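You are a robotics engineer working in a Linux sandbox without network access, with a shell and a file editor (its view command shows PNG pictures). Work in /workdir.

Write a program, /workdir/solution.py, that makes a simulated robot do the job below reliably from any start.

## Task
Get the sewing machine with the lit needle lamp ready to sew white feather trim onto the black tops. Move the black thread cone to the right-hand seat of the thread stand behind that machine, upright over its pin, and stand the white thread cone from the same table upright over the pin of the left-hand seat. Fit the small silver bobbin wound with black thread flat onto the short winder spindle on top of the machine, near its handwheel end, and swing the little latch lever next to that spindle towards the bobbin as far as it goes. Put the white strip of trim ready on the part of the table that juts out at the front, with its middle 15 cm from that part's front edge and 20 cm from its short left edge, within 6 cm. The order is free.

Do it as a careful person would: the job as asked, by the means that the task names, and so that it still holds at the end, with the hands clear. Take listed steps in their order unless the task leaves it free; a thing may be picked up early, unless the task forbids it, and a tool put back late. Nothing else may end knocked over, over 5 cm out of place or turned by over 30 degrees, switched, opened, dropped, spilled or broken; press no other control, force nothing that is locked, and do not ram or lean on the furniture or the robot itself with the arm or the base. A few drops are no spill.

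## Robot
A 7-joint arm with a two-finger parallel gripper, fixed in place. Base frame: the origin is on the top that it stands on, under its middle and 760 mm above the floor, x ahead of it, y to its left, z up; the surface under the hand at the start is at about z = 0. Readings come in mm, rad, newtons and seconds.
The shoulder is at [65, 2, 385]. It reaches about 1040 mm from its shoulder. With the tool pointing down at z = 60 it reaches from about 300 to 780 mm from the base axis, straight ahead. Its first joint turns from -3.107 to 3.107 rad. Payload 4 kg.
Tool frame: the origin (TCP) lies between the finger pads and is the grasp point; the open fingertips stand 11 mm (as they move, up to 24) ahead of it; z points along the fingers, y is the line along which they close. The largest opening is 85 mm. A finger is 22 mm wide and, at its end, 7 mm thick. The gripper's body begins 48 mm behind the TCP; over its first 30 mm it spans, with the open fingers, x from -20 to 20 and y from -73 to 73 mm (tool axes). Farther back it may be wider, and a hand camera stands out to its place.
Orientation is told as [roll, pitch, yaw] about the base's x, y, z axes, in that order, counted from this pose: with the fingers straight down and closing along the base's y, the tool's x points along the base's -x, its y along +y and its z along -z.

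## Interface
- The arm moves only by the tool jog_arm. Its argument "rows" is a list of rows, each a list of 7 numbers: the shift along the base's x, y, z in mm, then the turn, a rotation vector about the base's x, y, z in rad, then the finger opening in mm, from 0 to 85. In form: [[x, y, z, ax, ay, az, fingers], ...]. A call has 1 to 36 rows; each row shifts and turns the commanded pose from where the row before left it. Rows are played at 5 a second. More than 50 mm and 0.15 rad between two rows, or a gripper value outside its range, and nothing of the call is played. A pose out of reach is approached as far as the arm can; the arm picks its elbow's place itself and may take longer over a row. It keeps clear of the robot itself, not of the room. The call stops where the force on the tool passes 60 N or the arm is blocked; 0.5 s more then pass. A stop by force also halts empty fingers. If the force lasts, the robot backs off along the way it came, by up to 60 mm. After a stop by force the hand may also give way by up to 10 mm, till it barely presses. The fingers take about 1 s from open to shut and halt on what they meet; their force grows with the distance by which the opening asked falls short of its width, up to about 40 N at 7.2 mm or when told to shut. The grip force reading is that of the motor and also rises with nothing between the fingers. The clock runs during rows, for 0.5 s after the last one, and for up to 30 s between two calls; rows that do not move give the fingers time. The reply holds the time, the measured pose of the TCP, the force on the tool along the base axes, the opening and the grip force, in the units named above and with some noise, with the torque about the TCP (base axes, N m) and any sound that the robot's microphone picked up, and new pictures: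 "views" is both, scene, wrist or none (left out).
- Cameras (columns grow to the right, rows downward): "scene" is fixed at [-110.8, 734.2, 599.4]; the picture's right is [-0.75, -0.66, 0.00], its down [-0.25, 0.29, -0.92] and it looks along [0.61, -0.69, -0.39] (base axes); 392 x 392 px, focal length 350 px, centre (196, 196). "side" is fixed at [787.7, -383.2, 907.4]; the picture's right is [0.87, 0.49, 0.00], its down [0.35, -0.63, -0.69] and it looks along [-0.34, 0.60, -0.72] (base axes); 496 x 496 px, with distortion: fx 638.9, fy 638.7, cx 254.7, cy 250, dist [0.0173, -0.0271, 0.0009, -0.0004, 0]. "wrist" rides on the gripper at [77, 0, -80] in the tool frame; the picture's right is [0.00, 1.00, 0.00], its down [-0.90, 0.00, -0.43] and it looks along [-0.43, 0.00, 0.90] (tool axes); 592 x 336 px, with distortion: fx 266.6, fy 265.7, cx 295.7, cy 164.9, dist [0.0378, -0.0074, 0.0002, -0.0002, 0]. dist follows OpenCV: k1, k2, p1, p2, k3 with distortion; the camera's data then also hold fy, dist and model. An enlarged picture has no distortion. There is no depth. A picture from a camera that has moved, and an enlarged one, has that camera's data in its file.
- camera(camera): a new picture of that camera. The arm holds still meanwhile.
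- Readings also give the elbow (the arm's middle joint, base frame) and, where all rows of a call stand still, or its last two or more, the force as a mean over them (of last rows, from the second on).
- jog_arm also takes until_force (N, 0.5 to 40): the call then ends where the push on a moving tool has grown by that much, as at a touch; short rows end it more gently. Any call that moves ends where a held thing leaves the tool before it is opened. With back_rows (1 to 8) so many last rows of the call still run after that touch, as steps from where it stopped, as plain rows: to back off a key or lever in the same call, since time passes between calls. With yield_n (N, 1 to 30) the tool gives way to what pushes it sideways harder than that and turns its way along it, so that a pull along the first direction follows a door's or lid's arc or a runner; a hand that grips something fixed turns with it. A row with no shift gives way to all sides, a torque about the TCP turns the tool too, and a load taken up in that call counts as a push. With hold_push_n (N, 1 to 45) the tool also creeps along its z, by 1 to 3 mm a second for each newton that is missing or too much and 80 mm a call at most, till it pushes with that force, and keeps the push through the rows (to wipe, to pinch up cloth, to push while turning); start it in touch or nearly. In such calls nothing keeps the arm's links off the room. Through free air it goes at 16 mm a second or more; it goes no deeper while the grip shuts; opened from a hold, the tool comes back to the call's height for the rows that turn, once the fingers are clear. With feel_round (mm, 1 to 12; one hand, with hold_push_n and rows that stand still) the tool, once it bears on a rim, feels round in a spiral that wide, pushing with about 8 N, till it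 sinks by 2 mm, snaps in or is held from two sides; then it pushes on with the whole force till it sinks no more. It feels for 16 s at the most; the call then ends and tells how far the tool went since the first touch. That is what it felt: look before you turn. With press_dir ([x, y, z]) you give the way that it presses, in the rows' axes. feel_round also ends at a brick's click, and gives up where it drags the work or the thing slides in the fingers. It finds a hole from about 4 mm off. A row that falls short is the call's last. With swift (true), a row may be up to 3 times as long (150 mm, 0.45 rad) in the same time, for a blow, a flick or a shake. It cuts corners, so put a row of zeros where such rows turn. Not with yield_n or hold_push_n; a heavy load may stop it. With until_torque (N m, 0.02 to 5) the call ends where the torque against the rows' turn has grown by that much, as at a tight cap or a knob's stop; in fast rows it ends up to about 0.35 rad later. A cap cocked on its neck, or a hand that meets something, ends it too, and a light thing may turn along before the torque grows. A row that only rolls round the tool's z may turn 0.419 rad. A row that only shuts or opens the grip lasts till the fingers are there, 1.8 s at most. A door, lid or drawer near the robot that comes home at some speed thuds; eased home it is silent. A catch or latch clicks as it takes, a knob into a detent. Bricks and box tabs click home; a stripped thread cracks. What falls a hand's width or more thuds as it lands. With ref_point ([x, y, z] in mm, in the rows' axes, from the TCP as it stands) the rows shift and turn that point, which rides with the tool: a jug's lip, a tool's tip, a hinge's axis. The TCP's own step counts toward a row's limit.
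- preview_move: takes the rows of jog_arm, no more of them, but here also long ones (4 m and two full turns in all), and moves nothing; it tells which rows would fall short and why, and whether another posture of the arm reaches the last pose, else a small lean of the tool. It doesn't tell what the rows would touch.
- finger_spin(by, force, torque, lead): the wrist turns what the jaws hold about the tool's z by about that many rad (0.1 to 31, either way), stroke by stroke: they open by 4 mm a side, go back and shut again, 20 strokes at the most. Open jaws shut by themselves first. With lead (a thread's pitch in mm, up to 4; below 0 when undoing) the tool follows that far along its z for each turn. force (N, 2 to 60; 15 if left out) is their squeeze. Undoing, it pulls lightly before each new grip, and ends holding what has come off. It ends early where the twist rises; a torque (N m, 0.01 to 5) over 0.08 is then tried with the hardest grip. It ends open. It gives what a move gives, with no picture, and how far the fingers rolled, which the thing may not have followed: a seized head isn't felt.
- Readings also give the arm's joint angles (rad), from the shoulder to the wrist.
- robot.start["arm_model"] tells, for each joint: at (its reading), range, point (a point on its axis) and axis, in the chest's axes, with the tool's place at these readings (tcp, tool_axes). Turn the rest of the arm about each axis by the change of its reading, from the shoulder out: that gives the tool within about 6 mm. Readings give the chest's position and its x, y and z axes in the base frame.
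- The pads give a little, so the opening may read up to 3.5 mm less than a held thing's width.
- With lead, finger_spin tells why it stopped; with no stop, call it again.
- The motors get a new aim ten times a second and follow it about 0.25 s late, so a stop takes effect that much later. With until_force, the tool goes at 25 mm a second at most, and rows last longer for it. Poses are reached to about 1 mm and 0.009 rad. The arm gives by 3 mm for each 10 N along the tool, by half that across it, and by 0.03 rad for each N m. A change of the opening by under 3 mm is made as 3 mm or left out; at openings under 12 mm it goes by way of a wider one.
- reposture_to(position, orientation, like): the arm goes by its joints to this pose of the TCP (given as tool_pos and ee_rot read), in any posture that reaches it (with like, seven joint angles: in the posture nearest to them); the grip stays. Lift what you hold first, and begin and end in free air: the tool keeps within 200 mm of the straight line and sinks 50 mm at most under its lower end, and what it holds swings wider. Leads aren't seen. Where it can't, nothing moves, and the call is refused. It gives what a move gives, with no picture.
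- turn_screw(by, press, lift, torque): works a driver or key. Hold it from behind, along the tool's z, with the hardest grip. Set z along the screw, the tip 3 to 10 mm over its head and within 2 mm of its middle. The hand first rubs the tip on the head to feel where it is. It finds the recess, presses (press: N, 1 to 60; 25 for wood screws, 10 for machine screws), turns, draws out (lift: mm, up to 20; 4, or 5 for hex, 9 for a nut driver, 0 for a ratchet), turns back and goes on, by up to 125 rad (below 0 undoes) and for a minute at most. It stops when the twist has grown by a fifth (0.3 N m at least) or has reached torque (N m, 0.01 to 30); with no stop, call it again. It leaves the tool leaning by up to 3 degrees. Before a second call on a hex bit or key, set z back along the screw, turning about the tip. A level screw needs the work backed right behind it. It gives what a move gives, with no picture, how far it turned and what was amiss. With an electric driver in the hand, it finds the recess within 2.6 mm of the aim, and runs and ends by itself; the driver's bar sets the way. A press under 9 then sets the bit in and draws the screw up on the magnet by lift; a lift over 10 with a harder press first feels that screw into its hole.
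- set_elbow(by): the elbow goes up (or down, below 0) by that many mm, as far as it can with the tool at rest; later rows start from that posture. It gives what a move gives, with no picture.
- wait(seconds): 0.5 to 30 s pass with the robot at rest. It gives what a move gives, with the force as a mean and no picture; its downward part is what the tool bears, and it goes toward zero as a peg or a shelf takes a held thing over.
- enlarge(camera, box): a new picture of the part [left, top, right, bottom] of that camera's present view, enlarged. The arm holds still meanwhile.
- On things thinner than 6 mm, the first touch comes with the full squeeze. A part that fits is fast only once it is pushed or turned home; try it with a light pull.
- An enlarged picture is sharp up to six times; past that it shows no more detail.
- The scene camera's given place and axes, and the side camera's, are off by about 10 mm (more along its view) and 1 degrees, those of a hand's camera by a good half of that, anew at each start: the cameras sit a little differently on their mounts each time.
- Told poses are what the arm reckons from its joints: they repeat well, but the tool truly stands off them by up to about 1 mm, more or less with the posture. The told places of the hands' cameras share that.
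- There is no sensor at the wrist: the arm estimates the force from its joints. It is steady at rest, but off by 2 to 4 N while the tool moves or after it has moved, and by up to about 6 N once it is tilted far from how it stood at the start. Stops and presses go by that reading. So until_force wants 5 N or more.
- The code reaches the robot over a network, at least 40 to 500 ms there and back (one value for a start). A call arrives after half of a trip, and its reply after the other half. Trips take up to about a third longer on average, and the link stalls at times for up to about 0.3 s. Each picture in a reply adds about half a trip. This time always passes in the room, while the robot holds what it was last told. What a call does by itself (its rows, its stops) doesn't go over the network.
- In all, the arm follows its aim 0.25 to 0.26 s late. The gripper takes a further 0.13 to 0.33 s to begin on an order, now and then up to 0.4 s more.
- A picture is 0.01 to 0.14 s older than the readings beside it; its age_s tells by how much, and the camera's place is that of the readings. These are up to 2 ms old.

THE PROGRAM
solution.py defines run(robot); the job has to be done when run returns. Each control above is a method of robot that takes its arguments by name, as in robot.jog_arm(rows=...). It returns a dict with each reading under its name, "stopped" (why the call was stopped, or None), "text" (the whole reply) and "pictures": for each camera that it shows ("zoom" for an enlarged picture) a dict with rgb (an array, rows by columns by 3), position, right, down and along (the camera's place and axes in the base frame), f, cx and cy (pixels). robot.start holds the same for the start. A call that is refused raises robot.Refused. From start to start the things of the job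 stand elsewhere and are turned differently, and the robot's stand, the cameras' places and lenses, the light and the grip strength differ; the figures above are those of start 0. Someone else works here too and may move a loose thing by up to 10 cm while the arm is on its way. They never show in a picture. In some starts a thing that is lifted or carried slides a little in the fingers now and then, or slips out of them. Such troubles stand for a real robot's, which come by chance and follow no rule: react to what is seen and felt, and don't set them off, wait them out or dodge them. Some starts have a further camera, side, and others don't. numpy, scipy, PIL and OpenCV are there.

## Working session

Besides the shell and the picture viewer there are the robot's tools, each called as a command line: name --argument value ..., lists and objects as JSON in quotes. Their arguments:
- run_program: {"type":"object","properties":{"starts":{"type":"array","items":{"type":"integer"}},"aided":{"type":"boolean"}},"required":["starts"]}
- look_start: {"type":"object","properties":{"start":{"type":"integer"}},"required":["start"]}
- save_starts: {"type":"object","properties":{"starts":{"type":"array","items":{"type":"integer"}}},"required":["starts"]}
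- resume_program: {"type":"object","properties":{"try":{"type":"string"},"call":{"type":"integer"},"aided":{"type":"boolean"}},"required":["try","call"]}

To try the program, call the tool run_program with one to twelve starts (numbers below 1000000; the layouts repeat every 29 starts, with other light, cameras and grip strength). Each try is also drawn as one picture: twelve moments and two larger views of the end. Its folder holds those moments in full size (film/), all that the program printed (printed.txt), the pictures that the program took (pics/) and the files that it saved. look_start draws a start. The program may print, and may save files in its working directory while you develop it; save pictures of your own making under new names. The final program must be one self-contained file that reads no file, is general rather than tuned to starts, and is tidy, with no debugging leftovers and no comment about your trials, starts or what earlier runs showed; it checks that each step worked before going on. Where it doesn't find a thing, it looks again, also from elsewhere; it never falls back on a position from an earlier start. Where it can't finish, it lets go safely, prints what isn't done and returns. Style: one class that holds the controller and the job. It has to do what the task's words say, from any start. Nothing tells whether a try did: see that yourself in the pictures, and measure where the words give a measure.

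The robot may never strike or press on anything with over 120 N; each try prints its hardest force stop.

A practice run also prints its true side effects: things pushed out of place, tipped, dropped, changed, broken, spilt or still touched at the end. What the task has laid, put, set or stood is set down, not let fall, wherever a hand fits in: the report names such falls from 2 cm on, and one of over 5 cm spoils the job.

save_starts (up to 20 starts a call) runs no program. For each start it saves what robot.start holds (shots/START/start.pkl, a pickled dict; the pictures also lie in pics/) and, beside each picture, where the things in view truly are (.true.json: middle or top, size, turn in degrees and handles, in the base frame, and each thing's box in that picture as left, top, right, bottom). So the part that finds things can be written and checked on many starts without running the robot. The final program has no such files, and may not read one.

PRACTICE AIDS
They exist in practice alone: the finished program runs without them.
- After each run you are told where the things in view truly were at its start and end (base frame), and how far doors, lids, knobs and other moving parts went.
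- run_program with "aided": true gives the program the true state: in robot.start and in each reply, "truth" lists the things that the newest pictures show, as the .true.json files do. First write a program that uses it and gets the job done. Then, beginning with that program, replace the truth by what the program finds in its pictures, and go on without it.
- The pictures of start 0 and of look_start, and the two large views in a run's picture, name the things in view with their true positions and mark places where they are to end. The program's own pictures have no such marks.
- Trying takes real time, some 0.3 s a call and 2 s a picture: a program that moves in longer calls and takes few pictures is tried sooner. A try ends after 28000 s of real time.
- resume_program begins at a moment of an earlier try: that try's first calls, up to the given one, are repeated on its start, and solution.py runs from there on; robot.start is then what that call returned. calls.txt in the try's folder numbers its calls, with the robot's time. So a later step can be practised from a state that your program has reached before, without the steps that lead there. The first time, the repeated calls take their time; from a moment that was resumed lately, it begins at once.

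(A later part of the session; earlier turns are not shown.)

run_program --starts '[20,21,22,23,24,25,26,27,28,14]' --aided true

```text
start 20: the program ran to its end; ended at 276 s after 156 calls; force stops 0; side effects: none; picture: runs/034_start20/film.png
truly, at the start (base frame, mm): thread cone middle [725.0, 32.0, 318.0], turned -135.0 degrees; thread stand second seat top [583.0, -67.0, 260.0], turned -135.0 degrees; thread cone middle [421.0, 296.0, 58.0], turned 1.0 degrees; thread stand first seat top [725.0, 32.0, 260.0], turned -135.0 degrees; bobbin middle [380.0, 430.0, 5.0], turned -91.0 degrees; winder spindle top [647.0, 272.0, 226.0], turned -135.0 degrees; bobbin winder latch middle [629.0, 248.0, 233.0], turned to 0.0 degrees (shut 0.0, open 26.0); feather trim middle [212.0, 141.0, 1.0], its own corners [[114.0, 222.0, 1.0], [296.0, 46.0, 2.0], [315.0, 70.0, 1.0], [137.0, 241.0, 1.0]], 100% lying open; sewing table front strip top [134.0, 120.0, 0.0], turned -135.0 degrees; handwheel middle [547.0, 172.0, 150.0], turned to 0.0 degrees (shut 0.0, open 360.0); power switch middle [561.0, 277.0, 176.0], turned to 14.0 degrees (shut -14.0, open 14.0); winder spindle middle [647.0, 272.0, 225.0], turned to 0.0 degrees (shut 0.0, open 360.0); needle lamp button middle [585.0, 300.0, 176.0], slid to -0.0 (shut 0.0, open 3.0)
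truly, at the end (base frame, mm): thread cone middle [584.0, -69.0, 318.0], turned -135.0 degrees; thread stand second seat top [583.0, -67.0, 260.0], turned -135.0 degrees; thread cone middle [725.0, 30.0, 318.0], turned 1.0 degrees; thread stand first seat top [725.0, 32.0, 260.0], turned -135.0 degrees; bobbin middle [647.0, 272.0, 231.0], turned -92.0 degrees; winder spindle top [647.0, 272.0, 226.0], turned -135.0 degrees; bobbin winder latch middle [635.0, 251.0, 233.0], turned to 26.0 degrees (shut 0.0, open 26.0); feather trim middle [442.0, 410.0, 1.0], its own corners [[365.0, 318.0, 1.0], [525.0, 495.0, 1.0], [500.0, 510.0, 1.0], [348.0, 343.0, 1.0]], 100% lying open; sewing table front strip top [134.0, 120.0, 0.0], turned -135.0 degrees; sew button middle [606.0, 321.0, 176.0], slid to -0.0 (shut 0.0, open 3.0); needle lamp button middle [585.0, 300.0, 176.0], slid to -0.0 (shut 0.0, open 3.0); power switch middle [561.0, 277.0, 176.0], turned to 14.0 degrees (shut -14.0, open 14.0); winder spindle middle [647.0, 272.0, 225.0], turned to -224.5 degrees (shut 0.0, open 360.0); stitch length dial middle [582.0, 295.0, 98.0], turned to 0.0 degrees (shut -90.0, open 90.0); pre-tension knob middle [760.0, 462.0, 188.0], turned to 90.0 degrees (shut 0.0, open 180.0); handwheel middle [547.0, 172.0, 150.0], turned to 0.0 degrees (shut 0.0, open 360.0)
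truly, parts that move: bobbin winder latch turns from 0 (shut) to 26 (open) degrees: 0 at the start, 0 to 26 on the way, 26 at the end; handwheel turns from 0 (shut) to 360 (open) degrees: 0 at the start, 0 to 0 on the way, 0 at the end; power switch turns from -14 (shut) to 14 (open) degrees: 14 at the start, 14 to 14 on the way, 14 at the end; winder spindle turns from 0 (shut) to 360 (open) degrees: 0 at the start, -224.5 to 9.7 on the way, -224.5 at the end; needle lamp button slides from 0 (shut) to 3 (open) mm: -0 at the start, -0 to -0 on the way, -0 at the end; sew button slides from 0 (shut) to 3 (open) mm: -0 at the start, -0 to -0 on the way, -0 at the end; stitch length dial turns from -90 (shut) to 90 (open) degrees: 0 at the start, 0 to 0 on the way, 0 at the end; pre-tension knob turns from 0 (shut) to 180 (open) degrees: 90 at the start, 90 to 90 on the way, 90 at the end
The machine is ready.
 275.2 mount [-3.   1.   2.4] [ 0.2  0.2 -0.5] winder [645.7 272.3 227.1] seats {'right': [580.9, -67.0, 260.5], 'left': [722.8, 31.8, 260.5]} cpu 4

start 21: the program ran to its end; ended at 243 s after 156 calls; force stops 0; side effects: none; picture: runs/034_start21/film.png
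truly, at the start (base frame, mm): thread cone middle [725.0, 32.0, 318.0], turned -135.0 degrees; thread stand second seat top [583.0, -67.0, 260.0], turned -135.0 degrees; thread cone middle [377.0, 285.0, 58.0], turned 149.0 degrees; thread stand first seat top [725.0, 32.0, 260.0], turned -135.0 degrees; bobbin middle [467.0, 347.0, 5.0], turned -36.0 degrees; winder spindle top [647.0, 272.0, 226.0], turned -135.0 degrees; bobbin winder latch middle [629.0, 248.0, 233.0], turned to 0.0 degrees (shut 0.0, open 26.0); feather trim middle [212.0, 141.0, 1.0], its own corners [[114.0, 222.0, 1.0], [296.0, 46.0, 2.0], [315.0, 70.0, 1.0], [137.0, 241.0, 1.0]], 100% lying open; sewing table front strip top [134.0, 120.0, 0.0], turned -135.0 degrees
truly, at the end (base frame, mm): thread cone middle [585.0, -69.0, 318.0], turned -136.0 degrees; thread stand second seat top [583.0, -67.0, 260.0], turned -135.0 degrees; thread cone middle [725.0, 32.0, 318.0], turned 149.0 degrees; thread stand first seat top [725.0, 32.0, 260.0], turned -135.0 degrees; bobbin middle [646.0, 273.0, 231.0], turned -35.0 degrees; winder spindle top [647.0, 272.0, 226.0], turned -135.0 degrees; bobbin winder latch middle [635.0, 251.0, 233.0], turned to 26.0 degrees (shut 0.0, open 26.0); feather trim middle [445.0, 412.0, 1.0], its own corners [[365.0, 323.0, 1.0], [533.0, 493.0, 1.0], [508.0, 510.0, 1.0], [348.0, 348.0, 1.0]], 100% lying open; sewing table front strip top [134.0, 120.0, 0.0], turned -135.0 degrees; sew button middle [606.0, 321.0, 176.0], slid to -0.0 (shut 0.0, open 3.0); needle lamp button middle [585.0, 300.0, 176.0], slid to -0.0 (shut 0.0, open 3.0); power switch middle [561.0, 277.0, 176.0], turned to 14.0 degrees (shut -14.0, open 14.0); winder spindle middle [647.0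, 272.0, 225.0], turned to -2.0 degrees (shut 0.0, open 360.0); stitch length dial middle [582.0, 295.0, 98.0], turned to 0.0 degrees (shut -90.0, open 90.0); pre-tension knob middle [760.0, 462.0, 188.0], turned to 90.0 degrees (shut 0.0, open 180.0); handwheel middle [547.0, 172.0, 150.0], turned to 0.0 degrees (shut 0.0, open 360.0)
truly, parts that move: bobbin winder latch turns from 0 (shut) to 26 (open) degrees: 0 at the start, 0 to 26 on the way, 26 at the end; power switch turns from -14 (shut) to 14 (open) degrees: 14 at the start, 14 to 14 on the way, 14 at the end; winder spindle turns from 0 (shut) to 360 (open) degrees: 0 at the start, -2 to 0 on the way, -2 at the end; handwheel turns from 0 (shut) to 360 (open) degrees: 0 at the start, 0 to 0 on the way, 0 at the end; sew button slides from 0 (shut) to 3 (open) mm: -0 at the start, -0 to -0 on the way, -0 at the end; stitch length dial turns from -90 (shut) to 90 (open) degrees: 0 at the start, 0 to 0 on the way, 0 at the end; pre-tension knob turns from 0 (shut) to 180 (open) degrees: 90 at the start, 90 to 90 on the way, 90 at the end; reverse lever turns from 0 (shut) to 24 (open) degrees: -0 at the start, -0 to -0 on the way, -0 at the end
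The machine is ready.
 242.5 mount [-4.   0.2 -7.1] [ 0.3  0.3 -0.3] winder [646.6 273.4 226.9] seats {'right': [582.8, -66.6, 259.9], 'left': [723.9, 32.9, 260.4]} cpu 4

start 22: the program ran to its end; ended at 302 s after 168 calls; force stops 0; side effects: none; picture: runs/034_start22/film.png
truly, at the start (base frame, mm): thread cone middle [760.0, 67.0, 318.0], turned -135.0 degrees; thread stand second seat top [619.0, -32.0, 260.0], turned -135.0 degrees; thread cone middle [380.0, 307.0, 58.0], turned -171.0 degrees; thread stand first seat top [760.0, 67.0, 260.0], turned -135.0 degrees; bobbin middle [456.0, 400.0, 5.0], turned -168.0 degrees; winder spindle top [682.0, 308.0, 226.0], turned -135.0 degrees; bobbin winder latch middle [664.0, 283.0, 233.0], turned to 0.0 degrees (shut 0.0, open 26.0); feather trim middle [247.0, 177.0, 1.0], its own corners [[149.0, 257.0, 1.0], [332.0, 82.0, 2.0], [350.0, 106.0, 1.0], [172.0, 276.0, 1.0]], 100% lying open; sewing table front strip top [170.0, 156.0, 0.0], turned -135.0 degrees; handwheel middle [582.0, 207.0, 150.0], turned to 0.0 degrees (shut 0.0, open 360.0); power switch middle [596.0, 312.0, 176.0], turned to 14.0 degrees (shut -14.0, open 14.0)
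truly, at the end (base frame, mm): thread cone middle [618.0, -33.0, 318.0], turned -135.0 degrees; thread stand second seat top [619.0, -32.0, 260.0], turned -135.0 degrees; thread cone middle [760.0, 67.0, 318.0], turned -170.0 degrees; thread stand first seat top [760.0, 67.0, 260.0], turned -135.0 degrees; bobbin middle [682.0, 308.0, 231.0], turned -157.0 degrees; winder spindle top [682.0, 308.0, 226.0], turned -135.0 degrees; bobbin winder latch middle [670.0, 286.0, 233.0], turned to 26.0 degrees (shut 0.0, open 26.0); feather trim middle [477.0, 445.0, 1.0], its own corners [[397.0, 351.0, 1.0], [570.0, 529.0, 1.0], [545.0, 547.0, 1.0], [379.0, 375.0, 1.0]], 100% lying open; sewing table front strip top [170.0, 156.0, 0.0], turned -135.0 degrees; power switch middle [596.0, 312.0, 176.0], turned to 14.0 degrees (shut -14.0, open 14.0); needle lamp button middle [621.0, 335.0, 176.0], slid to -0.0 (shut 0.0, open 3.0); sew button middle [641.0, 356.0, 176.0], slid to -0.0 (shut 0.0, open 3.0); winder spindle middle [682.0, 308.0, 225.0], turned to 14.5 degrees (shut 0.0, open 360.0); handwheel middle [582.0, 207.0, 150.0], turned to 0.0 degrees (shut 0.0, open 360.0); stitch length dial middle [617.0, 331.0, 98.0], turned to 0.0 degrees (shut -90.0, open 90.0); reverse lever middle [588.0, 332.0, 56.0], turned to -0.0 degrees (shut 0.0, open 24.0)
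truly, parts that move: bobbin winder latch turns from 0 (shut) to 26 (open) degrees: 0 at the start, 0 to 26 on the way, 26 at the end; handwheel turns from 0 (shut) to 360 (open) degrees: 0 at the start, 0 to 0 on the way, 0 at the end; power switch turns from -14 (shut) to 14 (open) degrees: 14 at the start, 14 to 14 on the way, 14 at the end; winder spindle turns from 0 (shut) to 360 (open) degrees: 0 at the start, 0 to 17.3 on the way, 14.5 at the end; sew button slides from 0 (shut) to 3 (open) mm: -0 at the start, -0 to -0 on the way, -0 at the end; needle lamp button slides from 0 (shut) to 3 (open) mm: -0 at the start, -0 to -0 on the way, -0 at the end; stitch length dial turns from -90 (shut) to 90 (open) degrees: 0 at the start, 0 to 0 on the way, 0 at the end; reverse lever turns from 0 (shut) to 24 (open) degrees: -0 at the start, -0 to -0 on the way, -0 at the end
the white cone: it slipped out of the fingers
The machine is ready.
 301.2 mount [-0.7 -1.2 -7.2] [0.1 0.  0.4] winder [679.8 307.1 226.9] seats {'right': [616.1, -32.5, 259.2], 'left': [757.3, 67.7, 261.0]} cpu 4

start 23: the program ran to its end; ended at 237 s after 157 calls; force stops 0; side effects: none; picture: runs/034_start23/film.png
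truly, at the start (base frame, mm): thread cone middle [725.0, 32.0, 318.0], turned -135.0 degrees; thread stand second seat top [583.0, -67.0, 260.0], turned -135.0 degrees; thread cone middle [363.0, 332.0, 58.0], turned -156.0 degrees; thread stand first seat top [725.0, 32.0, 260.0], turned -135.0 degrees; bobbin middle [478.0, 371.0, 5.0], turned 19.0 degrees; winder spindle top [647.0, 272.0, 226.0], turned -135.0 degrees; bobbin winder latch middle [629.0, 248.0, 233.0], turned to 0.0 degrees (shut 0.0, open 26.0); feather trim middle [212.0, 141.0, 1.0], its own corners [[114.0, 222.0, 1.0], [296.0, 46.0, 2.0], [315.0, 70.0, 1.0], [137.0, 241.0, 1.0]], 100% lying open; sewing table front strip top [134.0, 120.0, 0.0], turned -135.0 degrees; power switch middle [561.0, 277.0, 176.0], turned to 14.0 degrees (shut -14.0, open 14.0); winder spindle middle [647.0, 272.0, 225.0], turned to 0.0 degrees (shut 0.0, open 360.0); needle lamp button middle [585.0, 300.0, 176.0], slid to -0.0 (shut 0.0, open 3.0); handwheel middle [547.0, 172.0, 150.0], turned to 0.0 degrees (shut 0.0, open 360.0); sew button middle [606.0, 321.0, 176.0], slid to -0.0 (shut 0.0, open 3.0); stitch length dial middle [582.0, 295.0, 98.0], turned to 0.0 degrees (shut -90.0, open 90.0)
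truly, at the end (base frame, mm): thread cone middle [582.0, -67.0, 318.0], turned -135.0 degrees; thread stand second seat top [583.0, -67.0, 260.0], turned -135.0 degrees; thread cone middle [725.0, 31.0, 318.0], turned -157.0 degrees; thread stand first seat top [725.0, 32.0, 260.0], turned -135.0 degrees; bobbin middle [647.0, 272.0, 231.0], turned 23.0 degrees; winder spindle top [647.0, 272.0, 226.0], turned -135.0 degrees; bobbin winder latch middle [635.0, 251.0, 233.0], turned to 26.0 degrees (shut 0.0, open 26.0); feather trim middle [440.0, 414.0, 1.0], its own corners [[365.0, 324.0, 1.0], [521.0, 500.0, 1.0], [495.0, 515.0, 1.0], [347.0, 348.0, 1.0]], 100% lying open; sewing table front strip top [134.0, 120.0, 0.0], turned -135.0 degrees; sew button middle [606.0, 321.0, 176.0], slid to -0.0 (shut 0.0, open 3.0); needle lamp button middle [585.0, 300.0, 176.0], slid to -0.0 (shut 0.0, open 3.0); power switch middle [561.0, 277.0, 176.0], turned to 14.0 degrees (shut -14.0, open 14.0); winder spindle middle [647.0, 272.0, 225.0], turned to 16.9 degrees (shut 0.0, open 360.0); stitch length dial middle [582.0, 295.0, 98.0], turned to 0.0 degrees (shut -90.0, open 90.0); pre-tension knob middle [760.0, 462.0, 188.0], turned to 90.0 degrees (shut 0.0, open 180.0); handwheel middle [547.0, 172.0, 150.0], turned to 0.0 degrees (shut 0.0, open 360.0)
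truly, parts that move: bobbin winder latch turns from 0 (shut) to 26 (open) degrees: 0 at the start, 0 to 26 on the way, 26 at the end; power switch turns from -14 (shut) to 14 (open) degrees: 14 at the start, 14 to 14 on the way, 14 at the end; winder spindle turns from 0 (shut) to 360 (open) degrees: 0 at the start, 0 to 16.9 on the way, 16.9 at the end; needle lamp button slides from 0 (shut) to 3 (open) mm: -0 at the start, -0 to -0 on the way, -0 at the end; handwheel turns from 0 (shut) to 360 (open) degrees: 0 at the start, 0 to 0 on the way, 0 at the end; sew button slides from 0 (shut) to 3 (open) mm: -0 at the start, -0 to -0 on the way, -0 at the end; stitch length dial turns from -90 (shut) to 90 (open) degrees: 0 at the start, 0 to 0 on the way, 0 at the end; reverse lever turns from 0 (shut) to 24 (open) degrees: -0 at the start, -0 to -0 on the way, -0 at the end
The machine is ready.
 236.4 mount [ 0.1 -2.2 -4.2] [0.1 0.7 0.1] winder [646.4 271.8 226.8] seats {'right': [581.8, -67.0, 260.9], 'left': [723.3, 32.3, 261.2]} cpu 4

start 24: the program ran to its end; ended at 262 s after 156 calls; force stops 0; side effects: none; picture: runs/034_start24/film.png
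truly, at the start (base frame, mm): thread cone middle [725.0, 32.0, 318.0], turned -135.0 degrees; thread stand second seat top [583.0, -67.0, 260.0], turned -135.0 degrees; thread cone middle [445.0, 289.0, 58.0], turned 58.0 degrees; thread stand first seat top [725.0, 32.0, 260.0], turned -135.0 degrees; bobbin middle [387.0, 422.0, 5.0], turned -106.0 degrees; winder spindle top [647.0, 272.0, 226.0], turned -135.0 degrees; bobbin winder latch middle [629.0, 248.0, 233.0], turned to 0.0 degrees (shut 0.0, open 26.0); feather trim middle [212.0, 141.0, 1.0], its own corners [[114.0, 222.0, 1.0], [296.0, 46.0, 2.0], [315.0, 70.0, 1.0], [137.0, 241.0, 1.0]], 100% lying open; sewing table front strip top [134.0, 120.0, 0.0], turned -135.0 degrees
truly, at the end (base frame, mm): thread cone middle [584.0, -68.0, 318.0], turned -135.0 degrees; thread stand second seat top [583.0, -67.0, 260.0], turned -135.0 degrees; thread cone middle [726.0, 32.0, 318.0], turned 58.0 degrees; thread stand first seat top [725.0, 32.0, 260.0], turned -135.0 degrees; bobbin middle [647.0, 273.0, 231.0], turned -113.0 degrees; winder spindle top [647.0, 272.0, 226.0], turned -135.0 degrees; bobbin winder latch middle [635.0, 251.0, 233.0], turned to 26.0 degrees (shut 0.0, open 26.0); feather trim middle [451.0, 421.0, 1.0], its own corners [[375.0, 321.0, 1.0], [541.0, 509.0, 1.0], [517.0, 526.0, 1.0], [356.0, 344.0, 1.0]], 100% lying open; sewing table front strip top [134.0, 120.0, 0.0], turned -135.0 degrees; sew button middle [606.0, 321.0, 176.0], slid to -0.0 (shut 0.0, open 3.0); needle lamp button middle [585.0, 300.0, 176.0], slid to -0.0 (shut 0.0, open 3.0); power switch middle [561.0, 277.0, 176.0], turned to 14.0 degrees (shut -14.0, open 14.0); winder spindle middle [647.0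, 272.0, 225.0], turned to -257.1 degrees (shut 0.0, open 360.0); stitch length dial middle [582.0, 295.0, 98.0], turned to 0.0 degrees (shut -90.0, open 90.0); pre-tension knob middle [760.0, 462.0, 188.0], turned to 90.0 degrees (shut 0.0, open 180.0); handwheel middle [547.0, 172.0, 150.0], turned to 0.0 degrees (shut 0.0, open 360.0)
truly, parts that move: bobbin winder latch turns from 0 (shut) to 26 (open) degrees: 0 at the start, 0 to 26 on the way, 26 at the end; power switch turns from -14 (shut) to 14 (open) degrees: 14 at the start, 14 to 14 on the way, 14 at the end; winder spindle turns from 0 (shut) to 360 (open) degrees: 0 at the start, -257.2 to 1.9 on the way, -257.1 at the end; needle lamp button slides from 0 (shut) to 3 (open) mm: -0 at the start, -0 to -0 on the way, -0 at the end; handwheel turns from 0 (shut) to 360 (open) degrees: 0 at the start, 0 to 0 on the way, 0 at the end; sew button slides from 0 (shut) to 3 (open) mm: -0 at the start, -0 to -0 on the way, -0 at the end; stitch length dial turns from -90 (shut) to 90 (open) degrees: 0 at the start, 0 to 0 on the way, 0 at the end; pre-tension knob turns from 0 (shut) to 180 (open) degrees: 90 at the start, 90 to 90 on the way, 90 at the end
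The machine is ready.
 262.1 mount [-8.4  2.2 10.6] [0.4 0.4 0.4] winder [646.5 274.2 227. ] seats {'right': [583.2, -66.0, 259.8], 'left': [724.0, 33.8, 260.4]} cpu 4

start 25: the program ran to its end; ended at 300 s after 166 calls; force stops 0; side effects: none; picture: runs/034_start25/film.png
truly, at the start (base frame, mm): thread cone middle [760.0, 67.0, 318.0], turned -135.0 degrees; thread stand second seat top [619.0, -32.0, 260.0], turned -135.0 degrees; thread cone middle [431.0, 345.0, 58.0], turned -128.0 degrees; thread stand first seat top [760.0, 67.0, 260.0], turned -135.0 degrees; bobbin middle [535.0, 352.0, 5.0], turned 158.0 degrees; winder spindle top [682.0, 308.0, 226.0], turned -135.0 degrees; bobbin winder latch middle [664.0, 283.0, 233.0], turned to 0.0 degrees (shut 0.0, open 26.0); feather trim middle [247.0, 177.0, 1.0], its own corners [[149.0, 257.0, 1.0], [332.0, 82.0, 2.0], [350.0, 106.0, 1.0], [172.0, 276.0, 1.0]], 100% lying open; sewing table front strip top [170.0, 156.0, 0.0], turned -135.0 degrees
truly, at the end (base frame, mm): thread cone middle [622.0, -35.0, 318.0], turned -134.0 degrees; thread stand second seat top [619.0, -32.0, 260.0], turned -135.0 degrees; thread cone middle [762.0, 68.0, 318.0], turned -126.0 degrees; thread stand first seat top [760.0, 67.0, 260.0], turned -135.0 degrees; bobbin middle [682.0, 308.0, 231.0], turned 156.0 degrees; winder spindle top [682.0, 308.0, 226.0], turned -135.0 degrees; bobbin winder latch middle [670.0, 286.0, 233.0], turned to 26.0 degrees (shut 0.0, open 26.0); feather trim middle [490.0, 455.0, 1.0], its own corners [[418.0, 352.0, 1.0], [578.0, 546.0, 1.0], [553.0, 562.0, 1.0], [397.0, 374.0, 1.0]], 100% lying open; sewing table front strip top [170.0,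 156.0, 0.0], turned -135.0 degrees; power switch middle [596.0, 312.0, 176.0], turned to 14.0 degrees (shut -14.0, open 14.0); needle lamp button middle [621.0, 335.0, 176.0], slid to -0.0 (shut 0.0, open 3.0); sew button middle [641.0, 356.0, 176.0], slid to -0.0 (shut 0.0, open 3.0); winder spindle middle [682.0, 308.0, 225.0], turned to -150.8 degrees (shut 0.0, open 360.0); handwheel middle [582.0, 207.0, 150.0], turned to 0.0 degrees (shut 0.0, open 360.0); stitch length dial middle [617.0, 331.0, 98.0], turned to 0.0 degrees (shut -90.0, open 90.0); reverse lever middle [588.0, 332.0, 56.0], turned to -0.0 degrees (shut 0.0, open 24.0)
truly, parts that move: bobbin winder latch turns from 0 (shut) to 26 (open) degrees: 0 at the start, 0 to 26 on the way, 26 at the end; power switch turns from -14 (shut) to 14 (open) degrees: 14 at the start, 14 to 14 on the way, 14 at the end; handwheel turns from 0 (shut) to 360 (open) degrees: 0 at the start, 0 to 0 on the way, 0 at the end; winder spindle turns from 0 (shut) to 360 (open) degrees: 0 at the start, -150.8 to 6.6 on the way, -150.8 at the end; needle lamp button slides from 0 (shut) to 3 (open) mm: -0 at the start, -0 to -0 on the way, -0 at the end; sew button slides from 0 (shut) to 3 (open) mm: -0 at the start, -0 to -0 on the way, -0 at the end; stitch length dial turns from -90 (shut) to 90 (open) degrees: 0 at the start, 0 to 0 on the way, 0 at the end; pre-tension knob turns from 0 (shut) to 180 (open) degrees: 90 at the start, 90 to 90 on the way, 90 at the end
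the white cone: it slipped out of the fingers
The machine is ready.
 299.7 mount [-9.6 -3.4 -0.4] [ 0.3 -0.1 -0.1] winder [682.7 309.  226.8] seats {'right': [618.7, -30.4, 259.9], 'left': [760.4, 68.7, 259.8]} cpu 4

start 26: the program crashed; ended at 6 s after 2 calls; force stops 0; side effects: none; picture: runs/034_start26/film.png
truly, at the start (base frame, mm): thread cone middle [725.0, 32.0, 318.0], turned -135.0 degrees; thread stand second seat top [583.0, -67.0, 260.0], turned -135.0 degrees; thread cone middle [389.0, 245.0, 58.0], turned 58.0 degrees; thread stand first seat top [725.0, 32.0, 260.0], turned -135.0 degrees; bobbin middle [436.0, 336.0, 5.0], turned 30.0 degrees; winder spindle top [647.0, 272.0, 226.0], turned -135.0 degrees; bobbin winder latch middle [629.0, 248.0, 233.0], turned to 0.0 degrees (shut 0.0, open 26.0); feather trim middle [212.0, 141.0, 1.0], its own corners [[114.0, 222.0, 1.0], [296.0, 46.0, 2.0], [315.0, 70.0, 1.0], [137.0, 241.0, 1.0]], 100% lying open; sewing table front strip top [134.0, 120.0, 0.0], turned -135.0 degrees
truly, at the end (base frame, mm): thread cone middle [725.0, 32.0, 318.0], turned -135.0 degrees; thread stand second seat top [583.0, -67.0, 260.0], turned -135.0 degrees; thread cone middle [389.0, 245.0, 58.0], turned 58.0 degrees; thread stand first seat top [725.0, 32.0, 260.0], turned -135.0 degrees; bobbin middle [436.0, 336.0, 5.0], turned 30.0 degrees; winder spindle top [647.0, 272.0, 226.0], turned -135.0 degrees; bobbin winder latch middle [629.0, 248.0, 233.0], turned to 0.0 degrees (shut 0.0, open 26.0); feather trim middle [212.0, 141.0, 1.0], its own corners [[114.0, 222.0, 1.0], [296.0, 46.0, 2.0], [315.0, 70.0, 1.0], [137.0, 241.0, 1.0]], 100% lying open; sewing table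 front strip top [134.0, 120.0, 0.0], turned -135.0 degrees; power switch middle [561.0, 277.0, 176.0], turned to 14.0 degrees (shut -14.0, open 14.0); winder spindle middle [647.0, 272.0, 225.0], turned to 0.0 degrees (shut 0.0, open 360.0); needle lamp button middle [585.0, 300.0, 176.0], slid to -0.0 (shut 0.0, open 3.0); handwheel middle [547.0, 172.0, 150.0], turned to 0.0 degrees (shut 0.0, open 360.0); sew button middle [606.0, 321.0, 176.0], slid to -0.0 (shut 0.0, open 3.0)
truly, parts that move: bobbin winder latch turns from 0 (shut) to 26 (open) degrees: 0 at the start, 0 to 0 on the way, 0 at the end; power switch turns from -14 (shut) to 14 (open) degrees: 14 at the start, 14 to 14 on the way, 14 at the end; winder spindle turns from 0 (shut) to 360 (open) degrees: 0 at the start, 0 to 0 on the way, 0 at the end; needle lamp button slides from 0 (shut) to 3 (open) mm: -0 at the start, -0 to -0 on the way, -0 at the end; handwheel turns from 0 (shut) to 360 (open) degrees: 0 at the start, 0 to 0 on the way, 0 at the end; sew button slides from 0 (shut) to 3 (open) mm: -0 at the start, -0 to -0 on the way, -0 at the end
   6.1 mount [0. 0. 0.] [0. 0. 0.] winder None seats {} cpu 0
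Traceback (most recent call last):
  File "solution.py", line 1088, in run
    try: J.run()
         ~~~~~^^
  File "solution.py", line 1041, in run
    self.take_posture()
    ~~~~~~~~~~~~~~~~~^^
  File "solution.py", line 224, in take_posture
    self.read(self.robot.reposture_to(position=HOME.tolist(), orientation=[0, 0, float(np.radians(HOME_YAW))],
              ~~~~~~~~~~~~~~~~~~~~~~~^^^^^^^^^^^^^^^^^^^^^^^^^^^^^^^^^^^^^^^^^^^^^^^^^^^^^^^^^^^^^^^^^^^^^^^^^
Refused: it found no way there; nothing moved

start 27: the program ran to its end; ended at 238 s after 157 calls; force stops 0; side effects: none; picture: runs/034_start27/film.png
truly, at the start (base frame, mm): thread cone middle [725.0, 32.0, 318.0], turned -135.0 degrees; thread stand second seat top [583.0, -67.0, 260.0], turned -135.0 degrees; thread cone middle [278.0, 376.0, 58.0], turned 102.0 degrees; thread stand first seat top [725.0, 32.0, 260.0], turned -135.0 degrees; bobbin middle [457.0, 296.0, 5.0], turned 93.0 degrees; winder spindle top [647.0, 272.0, 226.0], turned -135.0 degrees; bobbin winder latch middle [629.0, 248.0, 233.0], turned to 0.0 degrees (shut 0.0, open 26.0); feather trim middle [212.0, 141.0, 1.0], its own corners [[114.0, 222.0, 1.0], [296.0, 46.0, 2.0], [315.0, 70.0, 1.0], [137.0, 241.0, 1.0]], 100% lying open; sewing table front strip top [134.0, 120.0, 0.0], turned -135.0 degrees
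truly, at the end (base frame, mm): thread cone middle [582.0, -65.0, 318.0], turned -135.0 degrees; thread stand second seat top [583.0, -67.0, 260.0], turned -135.0 degrees; thread cone middle [727.0, 29.0, 318.0], turned 101.0 degrees; thread stand first seat top [725.0, 32.0, 260.0], turned -135.0 degrees; bobbin middle [647.0, 272.0, 231.0], turned 95.0 degrees; winder spindle top [647.0, 272.0, 226.0], turned -135.0 degrees; bobbin winder latch middle [635.0, 251.0, 233.0], turned to 26.0 degrees (shut 0.0, open 26.0); feather trim middle [450.0, 411.0, 1.0], its own corners [[373.0, 321.0, 1.0], [534.0, 494.0, 1.0], [509.0, 510.0, 1.0], [355.0, 346.0, 1.0]], 100% lying open; sewing table front strip top [134.0, 120.0, 0.0], turned -135.0 degrees; sew button middle [606.0, 321.0, 176.0], slid to -0.0 (shut 0.0, open 3.0); needle lamp button middle [585.0, 300.0, 176.0], slid to -0.0 (shut 0.0, open 3.0); power switch middle [561.0, 277.0, 176.0], turned to 14.0 degrees (shut -14.0, open 14.0); winder spindle middle [647.0, 272.0, 225.0], turned to 1.8 degrees (shut 0.0, open 360.0); stitch length dial middle [582.0, 295.0, 98.0], turned to 0.0 degrees (shut -90.0, open 90.0); pre-tension knob middle [760.0, 462.0, 188.0], turned to 90.0 degrees (shut 0.0, open 180.0); handwheel middle [547.0, 172.0, 150.0], turned to 0.0 degrees (shut 0.0, open 360.0)
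truly, parts that move: bobbin winder latch turns from 0 (shut) to 26 (open) degrees: 0 at the start, 0 to 26 on the way, 26 at the end; power switch turns from -14 (shut) to 14 (open) degrees: 14 at the start, 14 to 14 on the way, 14 at the end; winder spindle turns from 0 (shut) to 360 (open) degrees: 0 at the start, -3.6 to 1.8 on the way, 1.8 at the end; needle lamp button slides from 0 (shut) to 3 (open) mm: -0 at the start, -0 to -0 on the way, -0 at the end; handwheel turns from 0 (shut) to 360 (open) degrees: 0 at the start, 0 to 0 on the way, 0 at the end; sew button slides from 0 (shut) to 3 (open) mm: -0 at the start, -0 to -0 on the way, -0 at the end; stitch length dial turns from -90 (shut) to 90 (open) degrees: 0 at the start, 0 to 0 on the way, 0 at the end; reverse lever turns from 0 (shut) to 24 (open) degrees: -0 at the start, -0 to -0 on the way, -0 at the end
The machine is ready.
 238.0 mount [-0.8 -3.1  0.6] [-0.4  0.5  0.2] winder [648.5 271.6 226.5] seats {'right': [584.0, -67.9, 260.7], 'left': [726.3, 30.5, 259.3]} cpu 4

start 28: the program ran to its end; ended at 245 s after 165 calls; force stops 0; side effects: none; picture: runs/034_start28/film.png
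truly, at the start (base frame, mm): thread cone middle [725.0, 32.0, 318.0], turned -135.0 degrees; thread stand second seat top [583.0, -67.0, 260.0], turned -135.0 degrees; thread cone middle [390.0, 242.0, 58.0], turned 51.0 degrees; thread stand first seat top [725.0, 32.0, 260.0], turned -135.0 degrees; bobbin middle [477.0, 289.0, 5.0], turned 76.0 degrees; winder spindle top [647.0, 272.0, 226.0], turned -135.0 degrees; bobbin winder latch middle [629.0, 248.0, 233.0], turned to 0.0 degrees (shut 0.0, open 26.0); feather trim middle [212.0, 141.0, 1.0], its own corners [[114.0, 222.0, 1.0], [296.0, 46.0, 2.0], [315.0, 70.0, 1.0], [137.0, 241.0, 1.0]], 100% lying open; sewing table front strip top [134.0, 120.0, 0.0], turned -135.0 degrees; power switch middle [561.0, 277.0, 176.0], turned to 14.0 degrees (shut -14.0, open 14.0); winder spindle middle [647.0, 272.0, 225.0], turned to 0.0 degrees (shut 0.0, open 360.0); handwheel middle [547.0, 172.0, 150.0], turned to 0.0 degrees (shut 0.0, open 360.0); needle lamp button middle [585.0, 300.0, 176.0], slid to -0.0 (shut 0.0, open 3.0); sew button middle [606.0, 321.0, 176.0], slid to -0.0 (shut 0.0, open 3.0)
truly, at the end (base frame, mm): thread cone middle [585.0, -68.0, 318.0], turned -134.0 degrees; thread stand second seat top [583.0, -67.0, 260.0], turned -135.0 degrees; thread cone middle [726.0, 32.0, 318.0], turned 52.0 degrees; thread stand first seat top [725.0, 32.0, 260.0], turned -135.0 degrees; bobbin middle [647.0, 272.0, 231.0], turned 69.0 degrees; winder spindle top [647.0, 272.0, 226.0], turned -135.0 degrees; bobbin winder latch middle [635.0, 251.0, 233.0], turned to 26.0 degrees (shut 0.0, open 26.0); feather trim middle [442.0, 411.0, 1.0], its own corners [[359.0, 317.0, 1.0], [536.0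, 494.0, 1.0], [513.0, 512.0, 1.0], [341.0, 341.0, 1.0]], 100% lying open; sewing table front strip top [134.0, 120.0, 0.0], turned -135.0 degrees; sew button middle [606.0, 321.0, 176.0], slid to -0.0 (shut 0.0, open 3.0); needle lamp button middle [585.0, 300.0, 176.0], slid to -0.0 (shut 0.0, open 3.0); power switch middle [561.0, 277.0, 176.0], turned to 14.0 degrees (shut -14.0, open 14.0); winder spindle middle [647.0, 272.0, 225.0], turned to 6.1 degrees (shut 0.0, open 360.0); stitch length dial middle [582.0, 295.0, 98.0], turned to 0.0 degrees (shut -90.0, open 90.0); pre-tension knob middle [760.0, 462.0, 188.0], turned to 90.0 degrees (shut 0.0, open 180.0); handwheel middle [547.0, 172.0, 150.0], turned to 0.0 degrees (shut 0.0, open 360.0)
truly, parts that move: bobbin winder latch turns from 0 (shut) to 26 (open) degrees: 0 at the start, 0 to 26 on the way, 26 at the end; power switch turns from -14 (shut) to 14 (open) degrees: 14 at the start, 14 to 14 on the way, 14 at the end; winder spindle turns from 0 (shut) to 360 (open) degrees: 0 at the start, 0 to 6.1 on the way, 6.1 at the end; handwheel turns from 0 (shut) to 360 (open) degrees: 0 at the start, 0 to 0 on the way, 0 at the end; needle lamp button slides from 0 (shut) to 3 (open) mm: -0 at the start, -0 to -0 on the way, -0 at the end; sew button slides from 0 (shut) to 3 (open) mm: -0 at the start, -0 to -0 on the way, -0 at the end; stitch length dial turns from -90 (shut) to 90 (open) degrees: 0 at the start, 0 to 0 on the way, 0 at the end; pre-tension knob turns from 0 (shut) to 180 (open) degrees: 90 at the start, 90 to 90 on the way, 90 at the end
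The machine is ready.
 244.6 mount [-0.6 -5.5 -9.2] [-0.3 -0.1 -0.2] winder [645.7 273.8 227. ] seats {'right': [582.7, -65.4, 259.4], 'left': [723.1, 34.5, 261.0]} cpu 4

start 14: the program ran to its end; ended at 263 s after 166 calls; force stops 0; side effects: none; picture: runs/034_start14/film.png
truly, at the start (base frame, mm): thread cone middle [725.0, 32.0, 318.0], turned -135.0 degrees; thread stand second seat top [583.0, -67.0, 260.0], turned -135.0 degrees; thread cone middle [365.0, 289.0, 58.0], turned 7.0 degrees; thread stand first seat top [725.0, 32.0, 260.0], turned -135.0 degrees; bobbin middle [387.0, 429.0, 5.0], turned 102.0 degrees; winder spindle top [647.0, 272.0, 226.0], turned -135.0 degrees; bobbin winder latch middle [629.0, 248.0, 233.0], turned to 0.0 degrees (shut 0.0, open 26.0); feather trim middle [212.0, 141.0, 1.0], its own corners [[114.0, 222.0, 1.0], [296.0, 46.0, 2.0], [315.0, 70.0, 1.0], [137.0, 241.0, 1.0]], 100% lying open; sewing table front strip top [134.0, 120.0, 0.0], turned -135.0 degrees
truly, at the end (base frame, mm): thread cone middle [586.0, -69.0, 318.0], turned -136.0 degrees; thread stand second seat top [583.0, -67.0, 260.0], turned -135.0 degrees; thread cone middle [726.0, 31.0, 318.0], turned 7.0 degrees; thread stand first seat top [725.0, 32.0, 260.0], turned -135.0 degrees; bobbin middle [647.0, 273.0, 231.0], turned 103.0 degrees; winder spindle top [647.0, 272.0, 226.0], turned -135.0 degrees; bobbin winder latch middle [635.0, 251.0, 233.0], turned to 26.0 degrees (shut 0.0, open 26.0); feather trim middle [445.0, 414.0, 1.0], its own corners [[367.0, 321.0, 1.0], [534.0, 498.0, 1.0], [509.0, 515.0, 1.0], [349.0, 345.0, 1.0]], 100% lying open; sewing table front strip top [134.0, 120.0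, 0.0], turned -135.0 degrees; sew button middle [606.0, 321.0, 176.0], slid to -0.0 (shut 0.0, open 3.0); needle lamp button middle [585.0, 300.0, 176.0], slid to -0.0 (shut 0.0, open 3.0); power switch middle [561.0, 277.0, 176.0], turned to 14.0 degrees (shut -14.0, open 14.0); winder spindle middle [647.0, 272.0, 225.0], turned to 5.6 degrees (shut 0.0, open 360.0); stitch length dial middle [582.0, 295.0, 98.0], turned to 0.0 degrees (shut -90.0, open 90.0); pre-tension knob middle [760.0, 462.0, 188.0], turned to 90.0 degrees (shut 0.0, open 180.0); handwheel middle [547.0, 172.0, 150.0], turned to 0.0 degrees (shut 0.0, open 360.0)
truly, parts that move: bobbin winder latch turns from 0 (shut) to 26 (open) degrees: 0 at the start, 0 to 26 on the way, 26 at the end; power switch turns from -14 (shut) to 14 (open) degrees: 14 at the start, 14 to 14 on the way, 14 at the end; winder spindle turns from 0 (shut) to 360 (open) degrees: 0 at the start, 0 to 5.6 on the way, 5.6 at the end; needle lamp button slides from 0 (shut) to 3 (open) mm: -0 at the start, -0 to -0 on the way, -0 at the end; handwheel turns from 0 (shut) to 360 (open) degrees: 0 at the start, 0 to 0 on the way, 0 at the end; sew button slides from 0 (shut) to 3 (open) mm: -0 at the start, -0 to -0 on the way, -0 at the end; stitch length dial turns from -90 (shut) to 90 (open) degrees: 0 at the start, 0 to 0 on the way, 0 at the end; pre-tension knob turns from 0 (shut) to 180 (open) degrees: 90 at the start, 90 to 90 on the way, 90 at the end
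the white cone: the cone is no longer where it was
The machine is ready.
 263.1 mount [ 2.9  1.5 -0.3] [0.3 0.1 0.5] winder [646.3 273.1 227.1] seats {'right': [583.9, -67.5, 259.3], 'left': [724.8, 32.3, 260.6]} cpu 4
```

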